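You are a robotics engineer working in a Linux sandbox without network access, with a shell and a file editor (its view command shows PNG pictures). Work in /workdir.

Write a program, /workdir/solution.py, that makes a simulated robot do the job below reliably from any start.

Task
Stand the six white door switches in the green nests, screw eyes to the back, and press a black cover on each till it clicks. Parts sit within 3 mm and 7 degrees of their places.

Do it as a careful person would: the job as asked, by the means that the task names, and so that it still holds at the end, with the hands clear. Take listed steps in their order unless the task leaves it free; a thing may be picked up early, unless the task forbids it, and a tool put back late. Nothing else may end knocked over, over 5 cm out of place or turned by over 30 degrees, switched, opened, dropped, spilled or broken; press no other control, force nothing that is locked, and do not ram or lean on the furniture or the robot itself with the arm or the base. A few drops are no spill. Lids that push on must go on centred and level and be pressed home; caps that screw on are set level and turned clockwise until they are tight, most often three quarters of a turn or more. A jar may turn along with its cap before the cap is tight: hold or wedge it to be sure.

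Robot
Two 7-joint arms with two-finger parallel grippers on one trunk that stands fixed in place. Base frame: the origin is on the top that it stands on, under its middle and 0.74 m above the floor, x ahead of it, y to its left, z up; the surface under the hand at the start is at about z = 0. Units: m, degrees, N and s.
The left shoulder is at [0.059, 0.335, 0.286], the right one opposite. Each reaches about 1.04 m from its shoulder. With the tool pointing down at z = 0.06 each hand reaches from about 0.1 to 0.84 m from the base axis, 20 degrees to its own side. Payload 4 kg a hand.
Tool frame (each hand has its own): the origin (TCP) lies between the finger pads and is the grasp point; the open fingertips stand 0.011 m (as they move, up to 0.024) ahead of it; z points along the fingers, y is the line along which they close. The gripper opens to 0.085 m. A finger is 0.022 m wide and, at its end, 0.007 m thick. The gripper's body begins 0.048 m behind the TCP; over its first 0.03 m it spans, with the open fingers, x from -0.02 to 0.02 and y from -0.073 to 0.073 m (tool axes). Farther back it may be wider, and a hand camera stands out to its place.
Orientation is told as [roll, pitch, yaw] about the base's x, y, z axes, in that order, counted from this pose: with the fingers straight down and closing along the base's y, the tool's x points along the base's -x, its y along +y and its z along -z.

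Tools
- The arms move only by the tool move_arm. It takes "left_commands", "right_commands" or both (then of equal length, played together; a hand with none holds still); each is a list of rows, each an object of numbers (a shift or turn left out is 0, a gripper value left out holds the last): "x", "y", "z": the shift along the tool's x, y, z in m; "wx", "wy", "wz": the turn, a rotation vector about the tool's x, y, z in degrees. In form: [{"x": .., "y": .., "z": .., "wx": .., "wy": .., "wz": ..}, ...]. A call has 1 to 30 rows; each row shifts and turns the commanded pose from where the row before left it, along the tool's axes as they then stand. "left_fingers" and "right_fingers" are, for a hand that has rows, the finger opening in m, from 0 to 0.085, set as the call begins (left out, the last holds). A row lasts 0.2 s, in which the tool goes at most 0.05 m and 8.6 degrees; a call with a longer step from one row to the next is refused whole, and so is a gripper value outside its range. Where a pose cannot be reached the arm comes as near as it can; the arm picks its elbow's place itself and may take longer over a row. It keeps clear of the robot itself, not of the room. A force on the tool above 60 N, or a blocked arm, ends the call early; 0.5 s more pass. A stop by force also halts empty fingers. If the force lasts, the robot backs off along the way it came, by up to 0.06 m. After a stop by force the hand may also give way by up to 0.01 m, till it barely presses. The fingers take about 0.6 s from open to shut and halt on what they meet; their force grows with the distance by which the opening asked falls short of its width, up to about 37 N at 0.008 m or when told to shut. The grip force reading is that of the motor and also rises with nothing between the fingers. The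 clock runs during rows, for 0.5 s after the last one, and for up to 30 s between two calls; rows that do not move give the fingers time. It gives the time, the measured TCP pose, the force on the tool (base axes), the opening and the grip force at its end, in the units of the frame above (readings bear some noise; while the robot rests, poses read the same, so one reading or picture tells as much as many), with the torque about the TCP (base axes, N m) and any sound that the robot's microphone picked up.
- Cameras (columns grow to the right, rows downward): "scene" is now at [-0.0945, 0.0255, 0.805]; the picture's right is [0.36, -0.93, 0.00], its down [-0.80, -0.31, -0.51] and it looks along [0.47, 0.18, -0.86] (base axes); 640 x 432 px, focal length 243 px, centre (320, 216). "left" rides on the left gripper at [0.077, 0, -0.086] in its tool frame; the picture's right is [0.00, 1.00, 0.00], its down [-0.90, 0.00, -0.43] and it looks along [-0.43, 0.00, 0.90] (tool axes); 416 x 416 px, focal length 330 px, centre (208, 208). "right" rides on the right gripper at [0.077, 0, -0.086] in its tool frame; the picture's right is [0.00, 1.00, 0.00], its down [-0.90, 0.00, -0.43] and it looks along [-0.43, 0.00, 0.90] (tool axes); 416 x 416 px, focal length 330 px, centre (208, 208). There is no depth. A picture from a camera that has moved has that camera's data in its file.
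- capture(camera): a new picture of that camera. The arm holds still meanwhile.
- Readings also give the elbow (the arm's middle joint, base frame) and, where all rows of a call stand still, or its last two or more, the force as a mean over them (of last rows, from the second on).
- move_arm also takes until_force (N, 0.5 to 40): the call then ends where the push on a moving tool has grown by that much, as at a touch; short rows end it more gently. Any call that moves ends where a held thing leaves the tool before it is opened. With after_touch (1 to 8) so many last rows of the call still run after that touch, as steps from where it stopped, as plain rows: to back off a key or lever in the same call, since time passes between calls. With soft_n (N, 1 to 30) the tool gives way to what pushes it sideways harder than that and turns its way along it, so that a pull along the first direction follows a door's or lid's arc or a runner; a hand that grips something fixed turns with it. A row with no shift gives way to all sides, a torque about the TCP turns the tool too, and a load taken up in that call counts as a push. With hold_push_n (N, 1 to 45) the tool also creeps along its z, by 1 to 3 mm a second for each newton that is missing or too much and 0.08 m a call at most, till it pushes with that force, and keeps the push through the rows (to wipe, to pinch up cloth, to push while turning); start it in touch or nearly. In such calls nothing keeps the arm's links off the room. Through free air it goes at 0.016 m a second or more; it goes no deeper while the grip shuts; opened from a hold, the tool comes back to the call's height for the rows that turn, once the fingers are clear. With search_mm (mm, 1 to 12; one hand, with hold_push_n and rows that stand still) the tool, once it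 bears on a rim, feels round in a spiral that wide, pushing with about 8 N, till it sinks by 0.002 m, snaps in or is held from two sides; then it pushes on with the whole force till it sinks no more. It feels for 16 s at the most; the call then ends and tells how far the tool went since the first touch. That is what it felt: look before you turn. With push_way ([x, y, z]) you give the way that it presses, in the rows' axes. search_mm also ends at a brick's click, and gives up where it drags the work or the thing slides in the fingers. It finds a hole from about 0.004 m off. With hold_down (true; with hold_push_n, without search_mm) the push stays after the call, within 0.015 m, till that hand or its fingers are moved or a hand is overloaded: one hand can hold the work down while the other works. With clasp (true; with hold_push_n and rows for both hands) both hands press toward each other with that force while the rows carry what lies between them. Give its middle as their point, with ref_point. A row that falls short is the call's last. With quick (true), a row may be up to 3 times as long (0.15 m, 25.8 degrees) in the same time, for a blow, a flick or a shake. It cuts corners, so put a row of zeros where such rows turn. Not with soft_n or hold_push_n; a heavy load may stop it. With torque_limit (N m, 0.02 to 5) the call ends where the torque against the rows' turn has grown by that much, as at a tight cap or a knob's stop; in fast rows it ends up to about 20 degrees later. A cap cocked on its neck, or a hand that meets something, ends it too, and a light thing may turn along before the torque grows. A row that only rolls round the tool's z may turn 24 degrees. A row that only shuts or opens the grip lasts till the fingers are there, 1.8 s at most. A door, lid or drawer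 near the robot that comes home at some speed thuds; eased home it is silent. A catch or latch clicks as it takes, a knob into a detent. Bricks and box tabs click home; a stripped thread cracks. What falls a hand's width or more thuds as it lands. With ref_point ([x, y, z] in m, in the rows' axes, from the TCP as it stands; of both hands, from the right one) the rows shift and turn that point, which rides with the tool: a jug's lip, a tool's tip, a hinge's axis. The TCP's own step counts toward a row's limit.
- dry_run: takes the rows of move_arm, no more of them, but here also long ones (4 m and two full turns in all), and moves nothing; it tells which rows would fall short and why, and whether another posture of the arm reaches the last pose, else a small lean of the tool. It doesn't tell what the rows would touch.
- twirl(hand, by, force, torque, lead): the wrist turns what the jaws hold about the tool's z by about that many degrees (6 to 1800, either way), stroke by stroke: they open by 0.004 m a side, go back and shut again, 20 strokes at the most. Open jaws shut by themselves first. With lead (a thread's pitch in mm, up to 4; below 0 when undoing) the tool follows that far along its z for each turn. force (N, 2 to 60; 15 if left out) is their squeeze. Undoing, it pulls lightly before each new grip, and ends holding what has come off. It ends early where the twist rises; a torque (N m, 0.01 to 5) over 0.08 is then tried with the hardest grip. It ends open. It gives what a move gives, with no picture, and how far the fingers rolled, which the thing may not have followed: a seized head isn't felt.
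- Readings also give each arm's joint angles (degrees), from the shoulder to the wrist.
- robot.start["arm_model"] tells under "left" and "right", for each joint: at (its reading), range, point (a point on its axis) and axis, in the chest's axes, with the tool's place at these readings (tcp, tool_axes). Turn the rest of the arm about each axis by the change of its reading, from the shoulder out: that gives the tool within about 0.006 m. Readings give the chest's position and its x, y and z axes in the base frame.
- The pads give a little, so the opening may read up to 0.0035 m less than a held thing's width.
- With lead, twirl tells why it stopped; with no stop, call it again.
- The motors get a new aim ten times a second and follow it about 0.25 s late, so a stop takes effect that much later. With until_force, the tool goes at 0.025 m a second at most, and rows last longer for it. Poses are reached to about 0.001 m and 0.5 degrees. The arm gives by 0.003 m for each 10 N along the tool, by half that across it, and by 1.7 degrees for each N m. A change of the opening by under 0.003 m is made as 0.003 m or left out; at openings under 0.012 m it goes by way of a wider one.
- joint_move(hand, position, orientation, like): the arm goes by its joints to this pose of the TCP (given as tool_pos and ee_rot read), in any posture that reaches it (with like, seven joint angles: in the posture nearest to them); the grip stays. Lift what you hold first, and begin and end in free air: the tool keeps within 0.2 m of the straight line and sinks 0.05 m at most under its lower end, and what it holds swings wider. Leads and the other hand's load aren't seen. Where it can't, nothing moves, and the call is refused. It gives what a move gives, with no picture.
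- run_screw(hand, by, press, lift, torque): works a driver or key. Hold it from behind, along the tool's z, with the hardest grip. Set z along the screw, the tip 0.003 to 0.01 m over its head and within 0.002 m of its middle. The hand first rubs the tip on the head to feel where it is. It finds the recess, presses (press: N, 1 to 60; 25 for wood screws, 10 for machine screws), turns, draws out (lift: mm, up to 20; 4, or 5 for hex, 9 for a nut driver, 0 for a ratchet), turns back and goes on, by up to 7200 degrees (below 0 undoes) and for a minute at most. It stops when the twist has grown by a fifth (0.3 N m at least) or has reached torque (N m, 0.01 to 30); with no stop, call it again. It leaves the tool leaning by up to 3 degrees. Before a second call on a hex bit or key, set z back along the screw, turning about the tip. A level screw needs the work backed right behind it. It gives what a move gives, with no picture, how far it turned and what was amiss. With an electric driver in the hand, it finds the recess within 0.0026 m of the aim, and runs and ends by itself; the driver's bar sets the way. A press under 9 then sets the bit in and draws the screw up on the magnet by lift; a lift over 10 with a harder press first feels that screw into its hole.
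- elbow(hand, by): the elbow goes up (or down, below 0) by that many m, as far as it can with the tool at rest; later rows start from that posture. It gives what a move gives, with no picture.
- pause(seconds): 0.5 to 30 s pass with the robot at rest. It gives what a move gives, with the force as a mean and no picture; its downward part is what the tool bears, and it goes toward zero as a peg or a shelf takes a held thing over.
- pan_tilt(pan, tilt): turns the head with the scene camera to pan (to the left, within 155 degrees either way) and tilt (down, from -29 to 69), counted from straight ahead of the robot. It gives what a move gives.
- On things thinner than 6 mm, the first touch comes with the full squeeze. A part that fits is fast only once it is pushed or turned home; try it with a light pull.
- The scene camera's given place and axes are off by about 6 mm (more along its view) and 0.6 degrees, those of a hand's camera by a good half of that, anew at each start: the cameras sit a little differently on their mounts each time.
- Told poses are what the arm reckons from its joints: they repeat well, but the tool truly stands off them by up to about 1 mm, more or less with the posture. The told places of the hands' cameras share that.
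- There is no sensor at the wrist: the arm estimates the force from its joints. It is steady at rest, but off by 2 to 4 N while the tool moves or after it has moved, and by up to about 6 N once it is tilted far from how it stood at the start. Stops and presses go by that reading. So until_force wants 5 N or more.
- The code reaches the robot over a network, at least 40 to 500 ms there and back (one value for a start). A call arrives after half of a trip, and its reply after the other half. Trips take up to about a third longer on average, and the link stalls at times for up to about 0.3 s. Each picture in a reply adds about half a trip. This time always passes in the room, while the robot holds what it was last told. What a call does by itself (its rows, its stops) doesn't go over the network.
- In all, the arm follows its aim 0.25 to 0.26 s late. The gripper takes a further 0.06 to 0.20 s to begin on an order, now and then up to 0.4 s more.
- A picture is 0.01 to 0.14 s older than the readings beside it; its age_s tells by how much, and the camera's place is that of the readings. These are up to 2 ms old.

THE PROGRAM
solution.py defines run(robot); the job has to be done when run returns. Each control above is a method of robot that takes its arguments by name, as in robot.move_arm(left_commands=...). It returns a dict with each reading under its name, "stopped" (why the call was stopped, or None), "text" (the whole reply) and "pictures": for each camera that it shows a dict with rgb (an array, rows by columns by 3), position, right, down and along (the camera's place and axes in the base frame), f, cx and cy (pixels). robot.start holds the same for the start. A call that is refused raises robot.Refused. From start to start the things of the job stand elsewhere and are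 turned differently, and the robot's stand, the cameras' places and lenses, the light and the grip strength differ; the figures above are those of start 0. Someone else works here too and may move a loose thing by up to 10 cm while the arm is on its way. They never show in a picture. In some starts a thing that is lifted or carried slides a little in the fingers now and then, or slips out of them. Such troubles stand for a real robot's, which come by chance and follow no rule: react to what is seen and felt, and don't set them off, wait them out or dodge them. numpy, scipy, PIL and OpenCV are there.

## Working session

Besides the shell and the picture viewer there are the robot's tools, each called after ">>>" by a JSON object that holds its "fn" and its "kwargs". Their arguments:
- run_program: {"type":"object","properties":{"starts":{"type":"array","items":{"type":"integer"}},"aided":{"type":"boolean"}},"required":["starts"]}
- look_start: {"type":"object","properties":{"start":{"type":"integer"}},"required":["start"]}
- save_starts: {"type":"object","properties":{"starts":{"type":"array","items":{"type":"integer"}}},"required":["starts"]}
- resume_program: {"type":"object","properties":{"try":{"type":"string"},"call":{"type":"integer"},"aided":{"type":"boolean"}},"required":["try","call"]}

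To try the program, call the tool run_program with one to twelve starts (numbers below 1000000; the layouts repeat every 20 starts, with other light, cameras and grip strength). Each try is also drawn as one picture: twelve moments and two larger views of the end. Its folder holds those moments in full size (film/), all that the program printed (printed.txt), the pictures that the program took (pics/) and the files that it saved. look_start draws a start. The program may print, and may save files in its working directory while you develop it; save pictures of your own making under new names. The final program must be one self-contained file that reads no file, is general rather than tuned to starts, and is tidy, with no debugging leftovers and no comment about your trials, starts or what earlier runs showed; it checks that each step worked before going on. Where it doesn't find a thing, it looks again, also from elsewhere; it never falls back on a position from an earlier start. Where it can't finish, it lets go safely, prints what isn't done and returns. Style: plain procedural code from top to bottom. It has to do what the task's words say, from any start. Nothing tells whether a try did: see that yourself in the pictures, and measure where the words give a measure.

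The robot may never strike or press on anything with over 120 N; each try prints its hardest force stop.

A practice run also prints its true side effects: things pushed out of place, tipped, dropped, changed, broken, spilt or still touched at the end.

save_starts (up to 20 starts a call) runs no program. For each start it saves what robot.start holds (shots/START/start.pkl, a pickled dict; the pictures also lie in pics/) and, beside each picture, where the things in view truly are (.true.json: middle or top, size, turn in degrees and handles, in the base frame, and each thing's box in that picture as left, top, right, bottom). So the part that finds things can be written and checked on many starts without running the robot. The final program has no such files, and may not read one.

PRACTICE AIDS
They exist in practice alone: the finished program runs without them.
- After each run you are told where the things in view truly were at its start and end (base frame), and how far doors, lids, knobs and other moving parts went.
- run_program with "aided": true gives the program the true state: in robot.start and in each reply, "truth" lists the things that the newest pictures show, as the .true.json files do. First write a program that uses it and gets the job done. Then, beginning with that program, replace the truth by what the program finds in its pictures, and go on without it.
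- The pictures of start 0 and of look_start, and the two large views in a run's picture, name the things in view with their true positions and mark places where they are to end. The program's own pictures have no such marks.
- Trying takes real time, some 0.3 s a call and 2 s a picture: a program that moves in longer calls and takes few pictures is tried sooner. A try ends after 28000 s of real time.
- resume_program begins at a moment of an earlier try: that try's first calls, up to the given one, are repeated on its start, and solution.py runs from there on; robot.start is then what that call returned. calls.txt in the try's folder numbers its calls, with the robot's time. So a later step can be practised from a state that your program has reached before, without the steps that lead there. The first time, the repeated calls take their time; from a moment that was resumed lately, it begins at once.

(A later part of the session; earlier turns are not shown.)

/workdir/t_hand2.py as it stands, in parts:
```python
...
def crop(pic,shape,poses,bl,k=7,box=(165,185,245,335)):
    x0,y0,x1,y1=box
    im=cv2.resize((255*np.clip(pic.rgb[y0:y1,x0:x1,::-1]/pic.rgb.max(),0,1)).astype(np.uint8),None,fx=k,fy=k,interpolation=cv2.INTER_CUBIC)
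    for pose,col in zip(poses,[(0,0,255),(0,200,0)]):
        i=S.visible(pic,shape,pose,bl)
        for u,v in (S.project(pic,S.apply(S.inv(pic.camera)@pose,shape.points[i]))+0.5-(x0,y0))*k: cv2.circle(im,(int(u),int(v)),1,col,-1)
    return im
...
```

>>> {"fn": "run_program", "kwargs": {"starts": [300,301,302,303,304,305,306,307,308,309,310,311]}}

```text
start 300: the program ran to its end; ended at 501 s after 353 calls; force stops 0; side effects: none; picture: runs/028_start300/film.png
truly, at the start (base frame, m): white door switch middle [0.242, -0.011, 0.008], turned 13.0 degrees; white door switch middle [0.242, -0.076, 0.008], turned 1.0 degrees; white door switch middle [0.322, -0.013, 0.008], turned -20.0 degrees; white door switch middle [0.322, -0.076, 0.008], turned -4.0 degrees; white door switch middle [0.402, -0.013, 0.008], turned -20.0 degrees; white door switch middle [0.402, -0.076, 0.008], turned 7.0 degrees; black switch cover middle [0.402, 0.386, 0.008], turned -137.0 degrees; black switch cover middle [0.221, 0.388, 0.008], turned 145.0 degrees; black switch cover middle [0.321, 0.422, 0.008], turned 117.0 degrees; black switch cover middle [0.381, 0.287, 0.008], turned 33.0 degrees; black switch cover middle [0.211, 0.242, 0.008], turned -86.0 degrees; black switch cover middle [0.149, 0.305, 0.008], turned 71.0 degrees; first cover tip middle [0.412, 0.395, 0.018], slid to 0.0 (shut 0.0, open 0.004); fifth switch plunger middle [0.405, -0.014, 0.031], slid to 0.0 (shut 0.0, open 0.008); third switch plunger middle [0.325, -0.014, 0.031], slid to 0.0 (shut 0.0, open 0.008); fourth cover tip middle [0.37, 0.28, 0.018], slid to 0.0 (shut 0.0, open 0.004)
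truly, at the end (base frame, m): white door switch middle [0.288, 0.076, 0.024], turned 0.0 degrees; white door switch middle [0.289, 0.131, 0.024], turned 0.0 degrees; white door switch middle [0.363, 0.076, 0.024], turned 0.0 degrees; white door switch middle [0.363, 0.184, 0.024], turned 0.0 degrees; white door switch middle [0.362, 0.13, 0.024], turned 0.0 degrees; black switch cover middle [0.363, 0.184, 0.041], turned 0.0 degrees; black switch cover middle [0.289, 0.131, 0.041], turned 0.0 degrees; black switch cover middle [0.362, 0.13, 0.041], turned 0.0 degrees; black switch cover middle [0.363, 0.076, 0.041], turned 0.0 degrees; black switch cover middle [0.289, 0.184, 0.041], turned 0.0 degrees; black switch cover middle [0.288, 0.076, 0.041], turned 0.0 degrees; leaflet middle [0.537, -0.38, 0.133], turned -90.0 degrees; leaflet middle [0.467, 0.76, 0.133], turned -90.0 degrees; yellow slider middle [0.388, -0.24, 0.008], turned -100.0 degrees; white terminal base middle [0.333, -0.265, 0.014], turned -82.0 degrees; black plunger middle [0.263, -0.283, 0.035], turned -90.0 degrees
truly, parts that move: first cover tip slides from 0 (shut) to 4 (open) mm: 0 at the start, 0 to 0 on the way, 0 at the end; fifth switch plunger slides from 0 (shut) to 8 (open) mm: 0 at the start, 0 to 0 on the way, 0 at the end; third switch plunger slides from 0 (shut) to 8 (open) mm: 0 at the start, 0 to 0 on the way, 0 at the end; fourth cover tip slides from 0 (shut) to 4 (open) mm: 0 at the start, 0 to 0 on the way, 0 at the end; third cover tip slides from 0 (shut) to 4 (open) mm: 0 at the start, 0 to 0 on the way, 0 at the end; sixth cover tip slides from 0 (shut) to 4 (open) mm: 0 at the start, 0 to 0 on the way, 0 at the end; fifth cover tip slides from 0 (shut) to 4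 (open) mm: 0 at the start, 0 to 0 on the way, 0 at the end; second switch plunger slides from 0 (shut) to 8 (open) mm: 0 at the start, 0 to 7.8 on the way, 0 at the end
Every nest has its switch.
Every nest has its cover.

start 301: the program ran to its end; ended at 409 s after 298 calls; force stops 0; side effects: none; picture: runs/028_start301/film.png
truly, at the start (base frame, m): white door switch middle [0.242, -0.011, 0.008], turned 13.0 degrees; white door switch middle [0.242, -0.076, 0.008], turned 1.0 degrees; white door switch middle [0.322, -0.013, 0.008], turned -20.0 degrees; white door switch middle [0.322, -0.076, 0.008], turned -4.0 degrees; white door switch middle [0.402, -0.013, 0.008], turned -20.0 degrees; white door switch middle [0.402, -0.076, 0.008], turned 7.0 degrees; black switch cover middle [0.275, 0.261, 0.008], turned -97.0 degrees; black switch cover middle [0.32, 0.405, 0.008], turned 114.0 degrees; black switch cover middle [0.206, 0.057, 0.008], turned 179.0 degrees; black switch cover middle [0.346, 0.25, 0.008], turned 107.0 degrees; black switch cover middle [0.458, 0.373, 0.008], turned -164.0 degrees; black switch cover middle [0.177, 0.183, 0.008], turned -77.0 degrees; fifth switch plunger middle [0.405, -0.014, 0.031], slid to 0.0 (shut 0.0, open 0.008); third switch plunger middle [0.325, -0.014, 0.031], slid to 0.0 (shut 0.0, open 0.008); sixth switch plunger middle [0.406, -0.075, 0.031], slid to 0.0 (shut 0.0, open 0.008); fourth switch plunger middle [0.326, -0.076, 0.031], slid to 0.0 (shut 0.0, open 0.008)
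truly, at the end (base frame, m): white door switch middle [0.288, 0.077, 0.024], turned 0.0 degrees; white door switch middle [0.288, 0.13, 0.024], turned 0.0 degrees; white door switch middle [0.362, 0.185, 0.024], turned 0.0 degrees; white door switch middle [0.362, 0.13, 0.024], turned 0.0 degrees; white door switch middle [0.362, 0.076, 0.024], turned 0.0 degrees; black switch cover middle [0.289, 0.184, 0.041], turned 0.0 degrees; black switch cover middle [0.362, 0.13, 0.041], turned 0.0 degrees; black switch cover middle [0.288, 0.077, 0.041], turned 0.0 degrees; black switch cover middle [0.362, 0.076, 0.041], turned 0.0 degrees; black switch cover middle [0.362, 0.184, 0.041], turned -1.0 degrees; black switch cover middle [0.288, 0.13, 0.041], turned 0.0 degrees; leaflet middle [0.537, -0.38, 0.133], turned -90.0 degrees; leaflet middle [0.466, 0.76, 0.133], turned -90.0 degrees; yellow slider middle [0.388, -0.24, 0.008], turned -100.0 degrees; white terminal base middle [0.333, -0.265, 0.014], turned -82.0 degrees; black plunger middle [0.263, -0.283, 0.035], turned -90.0 degrees
truly, parts that move: fifth switch plunger slides from 0 (shut) to 8 (open) mm: 0 at the start, 0 to 0 on the way, 0 at the end; third switch plunger slides from 0 (shut) to 8 (open) mm: 0 at the start, 0 to 0 on the way, 0 at the end; sixth switch plunger slides from 0 (shut) to 8 (open) mm: 0 at the start, 0 to 0 on the way, 0 at the end; fourth switch plunger slides from 0 (shut) to 8 (open) mm: 0 at the start, 0 to 0 on the way, 0 at the end; fifth cover tip slides from 0 (shut) to 4 (open) mm: 0 at the start, 0 to 0 on the way, 0 at the end; second cover tip slides from 0 (shut) to 4 (open) mm: 0 at the start, 0 to 0 on the way, 0 at the end; fourth cover tip slides from 0 (shut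) to 4 (open) mm: 0 at the start, 0 to 0 on the way, 0 at the end; sixth cover tip slides from 0 (shut) to 4 (open) mm: 0 at the start, 0 to 0 on the way, 0 at the end
Every nest has its switch.
Every nest has its cover.

start 302: the program ran to its end; ended at 565 s after 355 calls; force stops 0; side effects: none; picture: runs/028_start302/film.png
truly, at the start (base frame, m): white door switch middle [0.242, 0.089, 0.008], turned 13.0 degrees; white door switch middle [0.242, 0.024, 0.008], turned 1.0 degrees; white door switch middle [0.322, 0.087, 0.008], turned -20.0 degrees; white door switch middle [0.322, 0.024, 0.008], turned -4.0 degrees; white door switch middle [0.402, 0.087, 0.008], turned -20.0 degrees; white door switch middle [0.402, 0.024, 0.008], turned 7.0 degrees; black switch cover middle [0.169, 0.223, 0.008], turned 145.0 degrees; black switch cover middle [0.378, 0.465, 0.008], turned -55.0 degrees; black switch cover middle [0.198, 0.346, 0.008], turned 37.0 degrees; black switch cover middle [0.329, 0.401, 0.008], turned 167.0 degrees; black switch cover middle [0.28, 0.483, 0.008], turned 29.0 degrees; fifth switch plunger middle [0.405, 0.086, 0.031], slid to 0.0 (shut 0.0, open 0.008); sixth switch plunger middle [0.406, 0.025, 0.031], slid to 0.0 (shut 0.0, open 0.008); third switch plunger middle [0.325, 0.086, 0.031], slid to 0.0 (shut 0.0, open 0.008); second cover tip middle [0.37, 0.477, 0.018], slid to 0.0 (shut 0.0, open 0.004); fourth switch plunger middle [0.326, 0.024, 0.031], slid to 0.0 (shut 0.0, open 0.008)
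truly, at the end (base frame, m): white door switch middle [0.289, 0.176, 0.024], turned 0.0 degrees; white door switch middle [0.363, 0.23, 0.024], turned 0.0 degrees; white door switch middle [0.362, 0.285, 0.024], turned 1.0 degrees; white door switch middle [0.362, 0.177, 0.024], turned 0.0 degrees; black switch cover middle [0.289, 0.23, 0.041], turned 0.0 degrees; black switch cover middle [0.363, 0.23, 0.041], turned -1.0 degrees; black switch cover middle [0.289, 0.176, 0.041], turned 0.0 degrees; black switch cover middle [0.289, 0.285, 0.041], turned 0.0 degrees; black switch cover middle [0.362, 0.177, 0.041], turned 0.0 degrees; black switch cover middle [0.362, 0.285, 0.041], turned 1.0 degrees; leaflet middle [0.537, -0.28, 0.133], turned -90.0 degrees; white terminal base middle [0.333, -0.165, 0.014], turned -82.0 degrees; black plunger middle [0.263, -0.183, 0.035], turned -90.0 degrees; yellow slider middle [0.388, -0.14, 0.008], turned -100.0 degrees; leaflet middle [0.467, 0.86, 0.133], turned -90.0 degrees; sixth cover tip middle [0.349, 0.284, 0.051], slid to 0.0 (shut 0.0, open 0.004)
truly, parts that move: fifth switch plunger slides from 0 (shut) to 8 (open) mm: 0 at the start, 0 to 0 on the way, 0 at the end; sixth switch plunger slides from 0 (shut) to 8 (open) mm: 0 at the start, 0 to 0 on the way, 0 at the end; third switch plunger slides from 0 (shut) to 8 (open) mm: 0 at the start, 0 to 0 on the way, 0 at the end; second cover tip slides from 0 (shut) to 4 (open) mm: 0 at the start, 0 to 0 on the way, 0 at the end; fourth switch plunger slides from 0 (shut) to 8 (open) mm: 0 at the start, 0 to 0 on the way, 0 at the end; fifth cover tip slides from 0 (shut) to 4 (open) mm: 0 at the start, 0 to 0 on the way, 0 at the end; third cover tip slides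 from 0 (shut) to 4 (open) mm: 0 at the start, 0 to 0 on the way, 0 at the end; fourth cover tip slides from 0 (shut) to 4 (open) mm: 0 at the start, 0 to 0 on the way, 0 at the end
Every nest has its switch.
Every nest has its cover.

start 303: the program ran to its end; ended at 545 s after 335 calls; force stops 0; side effects: none; picture: runs/028_start303/film.png
truly, at the start (base frame, m): white door switch middle [0.192, -0.061, 0.008], turned 13.0 degrees; white door switch middle [0.192, -0.126, 0.008], turned 1.0 degrees; white door switch middle [0.272, -0.063, 0.008], turned -20.0 degrees; white door switch middle [0.272, -0.126, 0.008], turned -4.0 degrees; white door switch middle [0.352, -0.063, 0.008], turned -20.0 degrees; white door switch middle [0.352, -0.126, 0.008], turned 7.0 degrees; black switch cover middle [0.223, 0.21, 0.008], turned -22.0 degrees; black switch cover middle [0.236, 0.304, 0.008], turned 2.0 degrees; black switch cover middle [0.331, 0.259, 0.008], turned -168.0 degrees; black switch cover middle [0.055, 0.196, 0.008], turned -137.0 degrees; black switch cover middle [0.326, 0.318, 0.008], turned -94.0 degrees; black switch cover middle [0.172, 0.294, 0.008], turned 90.0 degrees; sixth switch plunger middle [0.356, -0.125, 0.031], slid to 0.0 (shut 0.0, open 0.008); fifth switch plunger middle [0.355, -0.064, 0.031], slid to 0.0 (shut 0.0, open 0.008); leaflet middle [0.532, 0.146, 0.133], turned -86.0 degrees; fifth cover tip middle [0.327, 0.331, 0.018], slid to 0.0 (shut 0.0, open 0.004)
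truly, at the end (base frame, m): white door switch middle [0.239, 0.079, 0.024], turned 0.0 degrees; white door switch middle [0.312, 0.027, 0.024], turned 0.0 degrees; white door switch middle [0.238, 0.026, 0.024], turned 0.0 degrees; white door switch middle [0.313, 0.133, 0.024], turned -2.0 degrees; white door switch middle [0.313, 0.081, 0.024], turned 0.0 degrees; black switch cover middle [0.238, 0.134, 0.041], turned -1.0 degrees; black switch cover middle [0.313, 0.081, 0.041], turned 0.0 degrees; black switch cover middle [0.312, 0.027, 0.041], turned 0.0 degrees; black switch cover middle [0.239, 0.08, 0.041], turned 0.0 degrees; black switch cover middle [0.313, 0.133, 0.041], turned -2.0 degrees; black switch cover middle [0.238, 0.026, 0.041], turned 0.0 degrees; leaflet middle [0.487, -0.43, 0.133], turned -90.0 degrees; leaflet middle [0.416, 0.71, 0.133], turned -90.0 degrees; yellow slider middle [0.338, -0.29, 0.008], turned -100.0 degrees; white terminal base middle [0.283, -0.315, 0.014], turned -82.0 degrees; steel spring middle [0.283, -0.255, 0.007], turned -90.0 degrees
truly, parts that move: sixth switch plunger slides from 0 (shut) to 8 (open) mm: 0 at the start, 0 to 0 on the way, 0 at the end; fifth switch plunger slides from 0 (shut) to 8 (open) mm: 0 at the start, 0 to 7.2 on the way, 0 at the end; fifth cover tip slides from 0 (shut) to 4 (open) mm: 0 at the start, 0 to 0 on the way, 0 at the end; third cover tip slides from 0 (shut) to 4 (open) mm: 0 at the start, 0 to 0 on the way, 0 at the end; second cover tip slides from 0 (shut) to 4 (open) mm: 0 at the start, 0 to 0 on the way, 0 at the end; fourth cover tip slides from 0 (shut) to 4 (open) mm: 0 at the start, 0 to 0 on the way, 0 at the end; first cover tip slides from 0 (shut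) to 4 (open) mm: 0 at the start, 0 to 0 on the way, 0 at the end; sixth cover tip slides from 0 (shut) to 4 (open) mm: 0 at the start, 0 to 0 on the way, 0 at the end
Every nest has its switch.
Every nest has its cover.

start 304: the program ran to its end; ended at 527 s after 323 calls; force stops 0; side effects: none; picture: runs/028_start304/film.png
truly, at the start (base frame, m): white door switch middle [0.242, 0.089, 0.008], turned 13.0 degrees; white door switch middle [0.242, 0.024, 0.008], turned 1.0 degrees; white door switch middle [0.322, 0.087, 0.008], turned -20.0 degrees; white door switch middle [0.322, 0.024, 0.008], turned -4.0 degrees; white door switch middle [0.402, 0.087, 0.008], turned -20.0 degrees; white door switch middle [0.402, 0.024, 0.008], turned 7.0 degrees; black switch cover middle [0.191, 0.154, 0.008], turned 144.0 degrees; black switch cover middle [0.214, 0.238, 0.008], turned -45.0 degrees; black switch cover middle [0.266, 0.458, 0.008], turned 35.0 degrees; black switch cover middle [0.336, 0.354, 0.008], turned -23.0 degrees; black switch cover middle [0.141, 0.221, 0.008], turned -118.0 degrees; sixth switch plunger middle [0.406, 0.025, 0.031], slid to 0.0 (shut 0.0, open 0.008); fourth switch plunger middle [0.326, 0.024, 0.031], slid to 0.0 (shut 0.0, open 0.008); fifth switch plunger middle [0.405, 0.086, 0.031], slid to 0.0 (shut 0.0, open 0.008); third switch plunger middle [0.325, 0.086, 0.031], slid to 0.0 (shut 0.0, open 0.008); steel spring middle [0.333, -0.105, 0.007], turned -90.0 degrees
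truly, at the end (base frame, m): white door switch middle [0.288, 0.176, 0.024], turned 0.0 degrees; white door switch middle [0.363, 0.23, 0.024], turned 0.0 degrees; white door switch middle [0.363, 0.284, 0.024], turned 0.0 degrees; white door switch middle [0.363, 0.177, 0.024], turned 0.0 degrees; black switch cover middle [0.288, 0.23, 0.041], turned 0.0 degrees; black switch cover middle [0.363, 0.177, 0.041], turned 0.0 degrees; black switch cover middle [0.363, 0.284, 0.041], turned 0.0 degrees; black switch cover middle [0.363, 0.23, 0.041], turned 0.0 degrees; black switch cover middle [0.288, 0.284, 0.041], turned 0.0 degrees; black switch cover middle [0.288, 0.176, 0.041], turned 0.0 degrees; leaflet middle [0.537, -0.28, 0.133], turned -90.0 degrees; white terminal base middle [0.333, -0.165, 0.014], turned -82.0 degrees; black plunger middle [0.263, -0.183, 0.035], turned -90.0 degrees; yellow slider middle [0.388, -0.14, 0.008], turned -100.0 degrees; leaflet middle [0.466, 0.86, 0.133], turned -90.0 degrees; third cover tip middle [0.349, 0.284, 0.051], slid to 0.0 (shut 0.0, open 0.004)
truly, parts that move: sixth switch plunger slides from 0 (shut) to 8 (open) mm: 0 at the start, 0 to 0 on the way, 0 at the end; fourth switch plunger slides from 0 (shut) to 8 (open) mm: 0 at the start, 0 to 0 on the way, 0 at the end; fifth switch plunger slides from 0 (shut) to 8 (open) mm: 0 at the start, 0 to 6.8 on the way, 0 at the end; third switch plunger slides from 0 (shut) to 8 (open) mm: 0 at the start, 0 to 0 on the way, 0 at the end; fourth cover tip slides from 0 (shut) to 4 (open) mm: 0 at the start, 0 to 0 on the way, 0 at the end; sixth cover tip slides from 0 (shut) to 4 (open) mm: 0 at the start, 0 to 0 on the way, 0 at the end; third cover tip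 slides from 0 (shut) to 4 (open) mm: 0 at the start, 0 to 0 on the way, 0 at the end; first cover tip slides from 0 (shut) to 4 (open) mm: 0 at the start, 0 to 0 on the way, 0 at the end
Every nest has its switch.
Every nest has its cover.

start 305: the program ran to its end; ended at 499 s after 350 calls; force stops 0; side effects: none; picture: runs/028_start305/film.png
truly, at the start (base frame, m): white door switch middle [0.242, -0.011, 0.008], turned 13.0 degrees; white door switch middle [0.242, -0.076, 0.008], turned 1.0 degrees; white door switch middle [0.322, -0.013, 0.008], turned -20.0 degrees; white door switch middle [0.322, -0.076, 0.008], turned -4.0 degrees; white door switch middle [0.402, -0.013, 0.008], turned -20.0 degrees; white door switch middle [0.402, -0.076, 0.008], turned 7.0 degrees; black switch cover middle [0.286, 0.334, 0.008], turned 71.0 degrees; black switch cover middle [0.163, 0.014, 0.008], turned 44.0 degrees; black switch cover middle [0.203, 0.424, 0.008], turned 133.0 degrees; black switch cover middle [0.152, 0.34, 0.008], turned -144.0 degrees; black switch cover middle [0.15, 0.09, 0.008], turned -92.0 degrees; black switch cover middle [0.393, 0.336, 0.008], turned 123.0 degrees; leaflet middle [0.466, 0.76, 0.133], turned -90.0 degrees; fifth switch plunger middle [0.405, -0.014, 0.031], slid to 0.0 (shut 0.0, open 0.008); third switch plunger middle [0.325, -0.014, 0.031], slid to 0.0 (shut 0.0, open 0.008); sixth switch plunger middle [0.406, -0.075, 0.031], slid to 0.0 (shut 0.0, open 0.008)
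truly, at the end (base frame, m): white door switch middle [0.288, 0.076, 0.024], turned 0.0 degrees; white door switch middle [0.363, 0.131, 0.024], turned 0.0 degrees; white door switch middle [0.362, 0.076, 0.024], turned 0.0 degrees; black switch cover middle [0.363, 0.131, 0.041], turned 0.0 degrees; black switch cover middle [0.288, 0.184, 0.041], turned -1.0 degrees; black switch cover middle [0.289, 0.13, 0.041], turned 0.0 degrees; black switch cover middle [0.288, 0.076, 0.041], turned 0.0 degrees; black switch cover middle [0.362, 0.076, 0.041], turned 0.0 degrees; black switch cover middle [0.362, 0.184, 0.041], turned 0.0 degrees; leaflet middle [0.537, -0.38, 0.133], turned -90.0 degrees; leaflet middle [0.466, 0.76, 0.133], turned -90.0 degrees; yellow slider middle [0.388, -0.24, 0.008], turned -100.0 degrees; white terminal base middle [0.333, -0.265, 0.014], turned -82.0 degrees; black plunger middle [0.263, -0.283, 0.035], turned -90.0 degrees; steel spring middle [0.333, -0.205, 0.007], turned -90.0 degrees; grey returnable box middle [0.214, 0.754, 0.02], turned -90.0 degrees
truly, parts that move: fifth switch plunger slides from 0 (shut) to 8 (open) mm: 0 at the start, 0 to 0 on the way, 0 at the end; third switch plunger slides from 0 (shut) to 8 (open) mm: 0 at the start, 0 to 0 on the way, 0 at the end; sixth switch plunger slides from 0 (shut) to 8 (open) mm: 0 at the start, 0 to 0 on the way, 0 at the end; first cover tip slides from 0 (shut) to 4 (open) mm: 0 at the start, 0 to 0 on the way, 0 at the end; sixth cover tip slides from 0 (shut) to 4 (open) mm: 0 at the start, 0 to 0 on the way, 0 at the end; fifth cover tip slides from 0 (shut) to 4 (open) mm: 0 at the start, 0 to 0 on the way, 0 at the end; second cover tip slides from 0 (shut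) to 4 (open) mm: 0 at the start, 0 to 0 on the way, 0 at the end; second switch plunger slides from 0 (shut) to 8 (open) mm: 0 at the start, 0 to 0 on the way, 0 at the end
Every nest has its switch.
Every nest has its cover.

start 306: the program ran to its end; ended at 587 s after 326 calls; force stops 0; side effects: none; picture: runs/028_start306/film.png
truly, at the start (base frame, m): white door switch middle [0.242, 0.039, 0.008], turned 13.0 degrees; white door switch middle [0.242, -0.026, 0.008], turned 1.0 degrees; white door switch middle [0.322, 0.037, 0.008], turned -20.0 degrees; white door switch middle [0.322, -0.026, 0.008], turned -4.0 degrees; white door switch middle [0.402, 0.037, 0.008], turned -20.0 degrees; white door switch middle [0.402, -0.026, 0.008], turned 7.0 degrees; black switch cover middle [0.146, 0.114, 0.008], turned -179.0 degrees; black switch cover middle [0.226, 0.304, 0.008], turned -145.0 degrees; black switch cover middle [0.145, 0.242, 0.008], turned 156.0 degrees; black switch cover middle [0.462, 0.435, 0.008], turned -33.0 degrees; black switch cover middle [0.39, 0.421, 0.008], turned -39.0 degrees; black switch cover middle [0.155, 0.355, 0.008], turned 57.0 degrees; fifth switch plunger middle [0.405, 0.036, 0.031], slid to 0.0 (shut 0.0, open 0.008); third switch plunger middle [0.325, 0.036, 0.031], slid to 0.0 (shut 0.0, open 0.008); sixth switch plunger middle [0.406, -0.025, 0.031], slid to 0.0 (shut 0.0, open 0.008); fourth switch plunger middle [0.326, -0.026, 0.031], slid to 0.0 (shut 0.0, open 0.008)
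truly, at the end (base frame, m): white door switch middle [0.289, 0.234, 0.024], turned 0.0 degrees; white door switch middle [0.288, 0.127, 0.024], turned 0.0 degrees; white door switch middle [0.363, 0.235, 0.024], turned 0.0 degrees; white door switch middle [0.362, 0.18, 0.024], turned -1.0 degrees; white door switch middle [0.363, 0.125, 0.024], turned 0.0 degrees; black switch cover middle [0.288, 0.181, 0.041], turned 0.0 degrees; black switch cover middle [0.363, 0.125, 0.041], turned 0.0 degrees; black switch cover middle [0.289, 0.234, 0.041], turned 0.0 degrees; black switch cover middle [0.363, 0.234, 0.041], turned 0.0 degrees; black switch cover middle [0.362, 0.18, 0.041], turned 0.0 degrees; black switch cover middle [0.288, 0.127, 0.041], turned 0.0 degrees; leaflet middle [0.537, -0.33, 0.133], turned -90.0 degrees; white terminal base middle [0.333, -0.215, 0.014], turned -82.0 degrees; yellow slider middle [0.388, -0.19, 0.008], turned -100.0 degrees; leaflet middle [0.467, 0.81, 0.133], turned -90.0 degrees; black plunger middle [0.263, -0.233, 0.035], turned -90.0 degrees
truly, parts that move: fifth switch plunger slides from 0 (shut) to 8 (open) mm: 0 at the start, 0 to 0 on the way, 0 at the end; third switch plunger slides from 0 (shut) to 8 (open) mm: 0 at the start, 0 to 7.5 on the way, 0 at the end; sixth switch plunger slides from 0 (shut) to 8 (open) mm: 0 at the start, 0 to 0 on the way, 0 at the end; fourth switch plunger slides from 0 (shut) to 8 (open) mm: 0 at the start, 0 to 0 on the way, 0 at the end; fifth cover tip slides from 0 (shut) to 4 (open) mm: 0 at the start, 0 to 0 on the way, 0 at the end; fourth cover tip slides from 0 (shut) to 4 (open) mm: 0 at the start, 0 to 0 on the way, 0 at the end; second cover tip slides from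 0 (shut) to 4 (open) mm: 0 at the start, 0 to 0 on the way, 0 at the end; first cover tip slides from 0 (shut) to 4 (open) mm: 0 at the start, 0 to 0 on the way, 0 at the end
Every nest has its switch.
Every nest has its cover.

start 307: the program ran to its end; ended at 534 s after 338 calls; force stops 0; side effects: none; picture: runs/028_start307/film.png
truly, at the start (base frame, m): white door switch middle [0.192, -0.061, 0.008], turned 13.0 degrees; white door switch middle [0.192, -0.126, 0.008], turned 1.0 degrees; white door switch middle [0.272, -0.063, 0.008], turned -20.0 degrees; white door switch middle [0.272, -0.126, 0.008], turned -4.0 degrees; white door switch middle [0.352, -0.063, 0.008], turned -20.0 degrees; white door switch middle [0.352, -0.126, 0.008], turned 7.0 degrees; black switch cover middle [0.28, 0.205, 0.008], turned 105.0 degrees; black switch cover middle [0.173, 0.174, 0.008], turned -109.0 degrees; black switch cover middle [-0.001, 0.218, 0.008], turned 144.0 degrees; black switch cover middle [0.13, 0.091, 0.008], turned -106.0 degrees; black switch cover middle [0.293, 0.326, 0.008], turned 122.0 degrees; black switch cover middle [0.109, 0.188, 0.008], turned 177.0 degrees; sixth switch plunger middle [0.356, -0.125, 0.031], slid to 0.0 (shut 0.0, open 0.008); fifth switch plunger middle [0.355, -0.064, 0.031], slid to 0.0 (shut 0.0, open 0.008); yellow slider middle [0.338, -0.29, 0.008], turned -100.0 degrees; leaflet middle [0.541, 0.142, 0.133], turned -78.0 degrees
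truly, at the end (base frame, m): white door switch middle [0.239, 0.135, 0.024], turned 1.0 degrees; white door switch middle [0.238, 0.026, 0.024], turned 0.0 degrees; white door switch middle [0.312, 0.026, 0.024], turned 0.0 degrees; white door switch middle [0.238, 0.08, 0.024], turned 0.0 degrees; white door switch middle [0.313, 0.135, 0.024], turned 0.0 degrees; white door switch middle [0.312, 0.08, 0.024], turned 0.0 degrees; black switch cover middle [0.312, 0.08, 0.041], turned 0.0 degrees; black switch cover middle [0.238, 0.026, 0.041], turned 0.0 degrees; black switch cover middle [0.312, 0.026, 0.041], turned 0.0 degrees; black switch cover middle [0.238, 0.08, 0.041], turned 0.0 degrees; black switch cover middle [0.313, 0.135, 0.041], turned 0.0 degrees; black switch cover middle [0.239, 0.135, 0.041], turned 1.0 degrees; leaflet middle [0.487, -0.43, 0.133], turned -90.0 degrees; leaflet middle [0.416, 0.71, 0.133], turned -90.0 degrees; yellow slider middle [0.338, -0.29, 0.008], turned -100.0 degrees; white terminal base middle [0.283, -0.315, 0.014], turned -82.0 degrees
truly, parts that move: sixth switch plunger slides from 0 (shut) to 8 (open) mm: 0 at the start, 0 to 0 on the way, 0 at the end; fifth switch plunger slides from 0 (shut) to 8 (open) mm: 0 at the start, 0 to 6.9 on the way, 0 at the end; fifth cover tip slides from 0 (shut) to 4 (open) mm: 0 at the start, 0 to 0 on the way, 0 at the end; first cover tip slides from 0 (shut) to 4 (open) mm: 0 at the start, 0 to 0 on the way, 0 at the end; second cover tip slides from 0 (shut) to 4 (open) mm: 0 at the start, 0 to 0 on the way, 0 at the end; fourth cover tip slides from 0 (shut) to 4 (open) mm: 0 at the start, 0 to 0 on the way, 0 at the end; sixth cover tip slides from 0 (shut) to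 4 (open) mm: 0 at the start, 0 to 0 on the way, 0 at the end; first switch plunger slides from 0 (shut) to 8 (open) mm: 0 at the start, 0 to 0 on the way, 0 at the end
Every nest has its switch.
Every nest has its cover.

start 308: the program ran to its end; ended at 521 s after 344 calls; force stops 0; side effects: none; picture: runs/028_start308/film.png
truly, at the start (base frame, m): white door switch middle [0.242, 0.089, 0.008], turned 13.0 degrees; white door switch middle [0.242, 0.024, 0.008], turned 1.0 degrees; white door switch middle [0.322, 0.087, 0.008], turned -20.0 degrees; white door switch middle [0.322, 0.024, 0.008], turned -4.0 degrees; white door switch middle [0.402, 0.087, 0.008], turned -20.0 degrees; white door switch middle [0.402, 0.024, 0.008], turned 7.0 degrees; black switch cover middle [0.163, 0.272, 0.008], turned -24.0 degrees; black switch cover middle [0.484, 0.474, 0.008], turned -146.0 degrees; black switch cover middle [0.207, 0.216, 0.008], turned 9.0 degrees; black switch cover middle [0.378, 0.388, 0.008], turned -88.0 degrees; second cover tip middle [0.496, 0.482, 0.018], slid to 0.0 (shut 0.0, open 0.004); sixth switch plunger middle [0.406, 0.025, 0.031], slid to 0.0 (shut 0.0, open 0.008); fourth switch plunger middle [0.326, 0.024, 0.031], slid to 0.0 (shut 0.0, open 0.008); fifth switch plunger middle [0.405, 0.086, 0.031], slid to 0.0 (shut 0.0, open 0.008); sixth cover tip middle [0.378, 0.402, 0.018], slid to 0.0 (shut 0.0, open 0.004); third switch plunger middle [0.325, 0.086, 0.031], slid to 0.0 (shut 0.0, open 0.008)
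truly, at the end (base frame, m): white door switch middle [0.288, 0.284, 0.024], turned 0.0 degrees; black switch cover middle [0.363, 0.284, 0.041], turned 0.0 degrees; black switch cover middle [0.363, 0.229, 0.041], turned 0.0 degrees; black switch cover middle [0.288, 0.177, 0.041], turned 0.0 degrees; black switch cover middle [0.288, 0.284, 0.041], turned 0.0 degrees; black switch cover middle [0.288, 0.23, 0.041], turned 0.0 degrees; black switch cover middle [0.362, 0.176, 0.041], turned 0.0 degrees; leaflet middle [0.537, -0.28, 0.133], turned -90.0 degrees; white terminal base middle [0.333, -0.165, 0.014], turned -82.0 degrees; black plunger middle [0.263, -0.183, 0.035], turned -90.0 degrees; yellow slider middle [0.388, -0.14, 0.008], turned -100.0 degrees; leaflet middle [0.467, 0.86, 0.133], turned -90.0 degrees; brass contact middle [0.263, -0.141, 0.02], turned -90.0 degrees; steel spring middle [0.333, -0.105, 0.007], turned -90.0 degrees; fourth cover tip middle [0.275, 0.284, 0.051], slid to 0.0 (shut 0.0, open 0.004); brass contact middle [0.263, -0.103, 0.02], turned -90.0 degrees
truly, parts that move: second cover tip slides from 0 (shut) to 4 (open) mm: 0 at the start, 0 to 0 on the way, 0 at the end; sixth switch plunger slides from 0 (shut) to 8 (open) mm: 0 at the start, 0 to 0 on the way, 0 at the end; fourth switch plunger slides from 0 (shut) to 8 (open) mm: 0 at the start, 0 to 0 on the way, 0 at the end; fifth switch plunger slides from 0 (shut) to 8 (open) mm: 0 at the start, 0 to 0 on the way, 0 at the end; sixth cover tip slides from 0 (shut) to 4 (open) mm: 0 at the start, 0 to 0 on the way, 0 at the end; third switch plunger slides from 0 (shut) to 8 (open) mm: 0 at the start, 0 to 0 on the way, 0 at the end; fifth cover tip slides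 from 0 (shut) to 4 (open) mm: 0 at the start, 0 to 0 on the way, 0 at the end; third cover tip slides from 0 (shut) to 4 (open) mm: 0 at the start, 0 to 0 on the way, 0 at the end
Every nest has its switch.
Every nest has its cover.

start 309: the program ran to its end; ended at 439 s after 306 calls; force stops 0; side effects: none; picture: runs/028_start309/film.png
truly, at the start (base frame, m): white door switch middle [0.242, -0.061, 0.008], turned 13.0 degrees; white door switch middle [0.242, -0.126, 0.008], turned 1.0 degrees; white door switch middle [0.322, -0.063, 0.008], turned -20.0 degrees; white door switch middle [0.322, -0.126, 0.008], turned -4.0 degrees; white door switch middle [0.402, -0.063, 0.008], turned -20.0 degrees; white door switch middle [0.402, -0.126, 0.008], turned 7.0 degrees; black switch cover middle [0.217, 0.011, 0.008], turned 68.0 degrees; black switch cover middle [0.297, 0.261, 0.008], turned 0.0 degrees; black switch cover middle [0.137, 0.029, 0.008], turned 120.0 degrees; black switch cover middle [0.166, 0.158, 0.008], turned -64.0 degrees; black switch cover middle [0.126, 0.253, 0.008], turned -43.0 degrees; black switch cover middle [0.212, 0.09, 0.008], turned 175.0 degrees; sixth switch plunger middle [0.406, -0.125, 0.031], slid to 0.0 (shut 0.0, open 0.008); leaflet middle [0.537, -0.43, 0.133], turned -90.0 degrees; yellow slider middle [0.388, -0.29, 0.008], turned -100.0 degrees; fifth switch plunger middle [0.405, -0.064, 0.031], slid to 0.0 (shut 0.0, open 0.008)
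truly, at the end (base frame, m): white door switch middle [0.288, 0.026, 0.024], turned 0.0 degrees; white door switch middle [0.363, 0.027, 0.024], turned 1.0 degrees; white door switch middle [0.288, 0.08, 0.024], turned 0.0 degrees; white door switch middle [0.362, 0.134, 0.024], turned 0.0 degrees; white door switch middle [0.363, 0.08, 0.024], turned 0.0 degrees; black switch cover middle [0.288, 0.026, 0.041], turned 0.0 degrees; black switch cover middle [0.362, 0.134, 0.041], turned 0.0 degrees; black switch cover middle [0.288, 0.08, 0.041], turned 0.0 degrees; black switch cover middle [0.363, 0.027, 0.041], turned 1.0 degrees; black switch cover middle [0.363, 0.08, 0.041], turned 0.0 degrees; black switch cover middle [0.288, 0.135, 0.041], turned 0.0 degrees; leaflet middle [0.537, -0.43, 0.133], turned -90.0 degrees; leaflet middle [0.466, 0.71, 0.133], turned -90.0 degrees; yellow slider middle [0.388, -0.29, 0.008], turned -100.0 degrees; white terminal base middle [0.333, -0.315, 0.014], turned -82.0 degrees; black plunger middle [0.263, -0.333, 0.035], turned -90.0 degrees
truly, parts that move: sixth switch plunger slides from 0 (shut) to 8 (open) mm: 0 at the start, 0 to 0 on the way, 0 at the end; fifth switch plunger slides from 0 (shut) to 8 (open) mm: 0 at the start, 0 to 0 on the way, 0 at the end; fourth cover tip slides from 0 (shut) to 4 (open) mm: 0 at the start, 0 to 0 on the way, 0 at the end; sixth cover tip slides from 0 (shut) to 4 (open) mm: 0 at the start, 0 to 0 on the way, 0 at the end; fifth cover tip slides from 0 (shut) to 4 (open) mm: 0 at the start, 0 to 0 on the way, 0 at the end; first switch plunger slides from 0 (shut) to 8 (open) mm: 0 at the start, 0 to 0 on the way, 0 at the end; first cover tip slides from 0 (shut) to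 4 (open) mm: 0 at the start, 0 to 0 on the way, 0 at the end; third cover tip slides from 0 (shut) to 4 (open) mm: 0 at the start, 0 to 0 on the way, 0 at the end
Every nest has its switch.
Every nest has its cover.

start 310: the program ran to its end; ended at 463 s after 329 calls; force stops 0; side effects: none; picture: runs/028_start310/film.png
truly, at the start (base frame, m): white door switch middle [0.192, -0.061, 0.008], turned 13.0 degrees; white door switch middle [0.192, -0.126, 0.008], turned 1.0 degrees; white door switch middle [0.272, -0.063, 0.008], turned -20.0 degrees; white door switch middle [0.272, -0.126, 0.008], turned -4.0 degrees; white door switch middle [0.352, -0.063, 0.008], turned -20.0 degrees; white door switch middle [0.352, -0.126, 0.008], turned 7.0 degrees; black switch cover middle [0.014, 0.16, 0.008], turned -26.0 degrees; black switch cover middle [0.152, 0.179, 0.008], turned -99.0 degrees; black switch cover middle [0.273, 0.303, 0.008], turned 5.0 degrees; black switch cover middle [0.422, 0.335, 0.008], turned -94.0 degrees; black switch cover middle [0.238, 0.225, 0.008], turned 115.0 degrees; black switch cover middle [0.106, 0.08, 0.008], turned -55.0 degrees; leaflet middle [0.54, 0.068, 0.133], turned -100.0 degrees; leaflet middle [0.417, 0.71, 0.133], turned -90.0 degrees; fourth cover tip middle [0.423, 0.349, 0.018], slid to 0.0 (shut 0.0, open 0.004); fifth switch plunger middle [0.355, -0.064, 0.031], slid to 0.0 (shut 0.0, open 0.008)
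truly, at the end (base frame, m): white door switch middle [0.239, 0.079, 0.024], turned 0.0 degrees; white door switch middle [0.239, 0.135, 0.024], turned 0.0 degrees; white door switch middle [0.313, 0.134, 0.024], turned 0.0 degrees; white door switch middle [0.312, 0.08, 0.024], turned 0.0 degrees; white door switch middle [0.313, 0.026, 0.024], turned -1.0 degrees; black switch cover middle [0.239, 0.079, 0.041], turned 0.0 degrees; black switch cover middle [0.239, 0.135, 0.041], turned 0.0 degrees; black switch cover middle [0.312, 0.08, 0.041], turned 0.0 degrees; black switch cover middle [0.313, 0.134, 0.041], turned 0.0 degrees; black switch cover middle [0.313, 0.026, 0.041], turned -1.0 degrees; black switch cover middle [0.238, 0.025, 0.041], turned 0.0 degrees; leaflet middle [0.487, -0.43, 0.133], turned -90.0 degrees; leaflet middle [0.417, 0.71, 0.133], turned -90.0 degrees; yellow slider middle [0.338, -0.29, 0.008], turned -100.0 degrees; white terminal base middle [0.283, -0.315, 0.014], turned -82.0 degrees; steel spring middle [0.283, -0.255, 0.007], turned -90.0 degrees
truly, parts that move: fourth cover tip slides from 0 (shut) to 4 (open) mm: 0 at the start, 0 to 0 on the way, 0 at the end; fifth switch plunger slides from 0 (shut) to 8 (open) mm: 0 at the start, 0 to 0 on the way, 0 at the end; third cover tip slides from 0 (shut) to 4 (open) mm: 0 at the start, 0 to 0 on the way, 0 at the end; second cover tip slides from 0 (shut) to 4 (open) mm: 0 at the start, 0 to 0 on the way, 0 at the end; fifth cover tip slides from 0 (shut) to 4 (open) mm: 0 at the start, 0 to 0 on the way, 0 at the end; sixth cover tip slides from 0 (shut) to 4 (open) mm: 0 at the start, 0 to 0 on the way, 0 at the end; first cover tip slides from 0 (shut) to 4 (open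) mm: 0 at the start, 0 to 0 on the way, 0 at the end; first switch plunger slides from 0 (shut) to 8 (open) mm: 0 at the start, 0 to 0 on the way, 0 at the end
Every nest has its switch.
Every nest has its cover.

start 311: the program ran to its end; ended at 479 s after 329 calls; force stops 0; side effects: none; picture: runs/028_start311/film.png
truly, at the start (base frame, m): white door switch middle [0.242, -0.011, 0.008], turned 13.0 degrees; white door switch middle [0.242, -0.076, 0.008], turned 1.0 degrees; white door switch middle [0.322, -0.013, 0.008], turned -20.0 degrees; white door switch middle [0.322, -0.076, 0.008], turned -4.0 degrees; white door switch middle [0.402, -0.013, 0.008], turned -20.0 degrees; white door switch middle [0.402, -0.076, 0.008], turned 7.0 degrees; black switch cover middle [0.38, 0.391, 0.008], turned -171.0 degrees; black switch cover middle [0.366, 0.278, 0.008], turned -1.0 degrees; black switch cover middle [0.536, 0.383, 0.008], turned -130.0 degrees; black switch cover middle [0.276, 0.283, 0.008], turned 171.0 degrees; black switch cover middle [0.288, 0.396, 0.008], turned 157.0 degrees; black switch cover middle [0.215, 0.106, 0.008], turned 111.0 degrees; fifth switch plunger middle [0.405, -0.014, 0.031], slid to 0.0 (shut 0.0, open 0.008); third switch plunger middle [0.325, -0.014, 0.031], slid to 0.0 (shut 0.0, open 0.008); sixth switch plunger middle [0.406, -0.075, 0.031], slid to 0.0 (shut 0.0, open 0.008); fourth switch plunger middle [0.326, -0.076, 0.031], slid to 0.0 (shut 0.0, open 0.008)
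truly, at the end (base frame, m): white door switch middle [0.289, 0.076, 0.024], turned 0.0 degrees; white door switch middle [0.288, 0.13, 0.024], turned 0.0 degrees; white door switch middle [0.363, 0.184, 0.024], turned -1.0 degrees; white door switch middle [0.289, 0.184, 0.024], turned 0.0 degrees; white door switch middle [0.363, 0.077, 0.024], turned 0.0 degrees; black switch cover middle [0.363, 0.13, 0.041], turned 0.0 degrees; black switch cover middle [0.289, 0.184, 0.041], turned 0.0 degrees; black switch cover middle [0.363, 0.184, 0.041], turned 0.0 degrees; black switch cover middle [0.288, 0.13, 0.041], turned 0.0 degrees; black switch cover middle [0.363, 0.076, 0.041], turned 0.0 degrees; black switch cover middle [0.289, 0.076, 0.041], turned 0.0 degrees; leaflet middle [0.537, -0.38, 0.133], turned -90.0 degrees; leaflet middle [0.466, 0.76, 0.133], turned -90.0 degrees; yellow slider middle [0.388, -0.24, 0.008], turned -100.0 degrees; white terminal base middle [0.333, -0.265, 0.014], turned -82.0 degrees; black plunger middle [0.263, -0.283, 0.035], turned -90.0 degrees
truly, parts that move: fifth switch plunger slides from 0 (shut) to 8 (open) mm: 0 at the start, 0 to 0 on the way, 0 at the end; third switch plunger slides from 0 (shut) to 8 (open) mm: 0 at the start, 0 to 0 on the way, 0 at the end; sixth switch plunger slides from 0 (shut) to 8 (open) mm: 0 at the start, 0 to 0 on the way, 0 at the end; fourth switch plunger slides from 0 (shut) to 8 (open) mm: 0 at the start, 0 to 0 on the way, 0 at the end; first cover tip slides from 0 (shut) to 4 (open) mm: 0 at the start, 0 to 0 on the way, 0 at the end; third cover tip slides from 0 (shut) to 4 (open) mm: 0 at the start, 0 to 0 on the way, 0 at the end; fifth cover tip slides from 0 (shut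) to 4 (open) mm: 0 at the start, 0 to 0 on the way, 0 at the end; sixth cover tip slides from 0 (shut) to 4 (open) mm: 0 at the start, 0 to 0 on the way, 0 at the end
Every nest has its switch.
Every nest has its cover.
```

View /workdir/runs/028_start308/film.png

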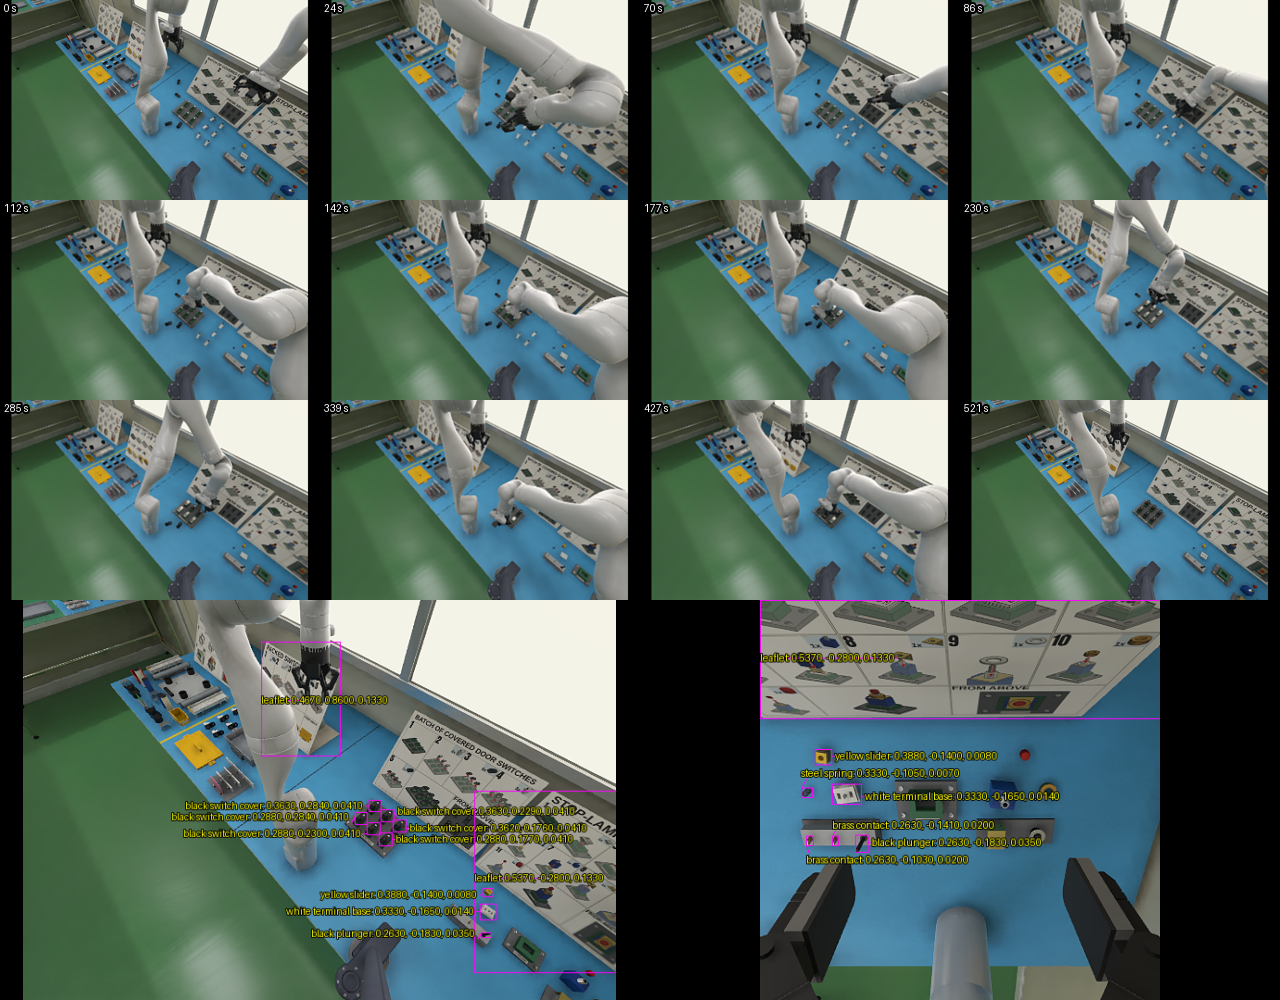

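```bash
cd /workdir; ls runs/028_start308 runs/028_start308/film; head -c 1500 runs/028_start308/calls.txt; echo; for d in runs/028_*; do echo $d $(wc -l < $d/calls.txt) snap $(grep -ci snap $d/calls.txt) thud $(grep -ci thud $d/calls.txt) pics $(ls $d/pics/*.png | wc -l); done
```

```text
runs/028_start308:
calls.txt
film
film.png
pics
printed.txt
solution.py

runs/028_start308/film:
00_0s.png
01_24s.png
02_70s.png
03_86s.png
04_112s.png
05_142s.png
06_177s.png
07_230s.png
08_285s.png
09_339s.png
10_427s.png
11_521s.png
1 0.3 s dry_run
2 6.3 s move_arm
3 6.4 s dry_run
4 8.8 s move_arm
5 10.2 s move_arm
6 10.4 s capture
7 11.7 s move_arm
8 11.8 s capture
9 14.7 s capture
10 15.1 s dry_run
11 17.7 s move_arm
12 17.8 s capture
13 18.2 s dry_run
14 20.8 s move_arm
15 20.9 s capture
16 21.3 s dry_run
17 23.7 s move_arm
18 23.9 s capture
19 24.3 s dry_run
20 27.9 s move_arm
21 28.0 s capture
22 28.4 s dry_run
23 30.8 s move_arm
24 31.1 s capture
25 58.4 s dry_run
26 63.8 s move_arm
27 64.8 s move_arm
28 64.9 s dry_run
29 65.2 s dry_run
30 68.4 s move_arm
31 69.6 s move_arm
32 69.7 s capture
33 71.3 s move_arm
34 71.4 s capture
35 74.8 s capture
36 76.2 s move_arm
37 76.3 s dry_run
38 80.1 s move_arm
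39 80.2 s capture
40 82.0 s move_arm
41 83.6 s move_arm
42 84.8 s move_arm
43 86.2 s move_arm
44 86.4 s dry_run
45 88.8 s move_arm
46 90.4 s move_arm
47 90.5 s capture
48 93.3 s move_arm
49 94.1 s move_arm
50 95.9 s move_arm
51 96.9 s move_arm
52 98.1 s move_arm
53 98.2 s capture
54 99.3 s dry_run
55 99.5 s dry_run
56 101.9 s move_arm
57 102.0 s capture
58 105.3 s move_arm
59 106.9 s move_arm
60 108.1 s move_arm
61 109.3 s move_arm
62 109.5 s dry_run
63 111.7 s move_arm
64 113.3 s move_arm
65 113.4 s capture
66 116.2 s move_arm
67 117.0 s move_arm
68 118.8 s move_arm
69 120.0 s move_arm
70 121.2 s move_arm
71 121.4 s capture
72 122.4 s dry_run
73 122.6 s dry_run
74 124.8 s move_arm
75 124.9 s capture
76 126.4 s move_arm
77 128.0 s move_arm
78 129.2 s move_arm
79 130.4 s move_arm
80 130.6 s dry_run
81 1
runs/028_start300 353 snap 0 thud 0 pics 56
runs/028_start301 298 snap 0 thud 0 pics 51
runs/028_start302 355 snap 0 thud 0 pics 59
runs/028_start303 335 snap 0 thud 0 pics 53
runs/028_start304 323 snap 0 thud 0 pics 54
runs/028_start305 350 snap 0 thud 0 pics 56
runs/028_start306 326 snap 0 thud 0 pics 54
runs/028_start307 338 snap 0 thud 0 pics 53
runs/028_start308 344 snap 0 thud 0 pics 55
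runs/028_start309 306 snap 0 thud 0 pics 53
runs/028_start310 329 snap 0 thud 0 pics 55
runs/028_start311 329 snap 0 thud 0 pics 55
```

```bash
cd /workdir; ls runs/028_start308/pics | head -12; cat runs/028_start308/pics/$(ls runs/028_start308/pics | grep json | sed -n 20p); cat > t_last.py <<'E'
import sys,glob
from PIL import Image, ImageDraw
runs=sorted(glob.glob(sys.argv[1]))
W=4; S=330
sheet=Image.new('RGB',(W*S,((len(runs)+W-1)//W)*S))
for i,d in enumerate(runs):
    f=sorted(glob.glob(d+'/pics/*.png'))[-1]
    im=Image.open(f).convert('RGB').crop((68,68,348,348)).resize((S,S),Image.LANCZOS)
    ImageDraw.Draw(im).text((4,4),d[-3:],fill=(255,255,0))
    sheet.paste(im,((i%W)*S,(i//W)*S))
sheet.save(sys.argv[2])
E
python3 t_last.py 'runs/028_*' /tmp/last028.png
```

```text
000_left.json
000_left.png
000_right.json
000_right.png
000_scene.json
000_scene.png
007_left.json
007_left.png
010_left.json
010_left.png
011_left.json
011_left.png
{"position": [0.2528, 0.2291, 0.1605], "right": [-0.0052, 1.0, -0.0004], "down": [0.7606, 0.0042, 0.6492], "along": [0.6492, 0.003, -0.7606], "f": 329.8, "cx": 208.0, "cy": 208.0, "age_s": 0.102}
```

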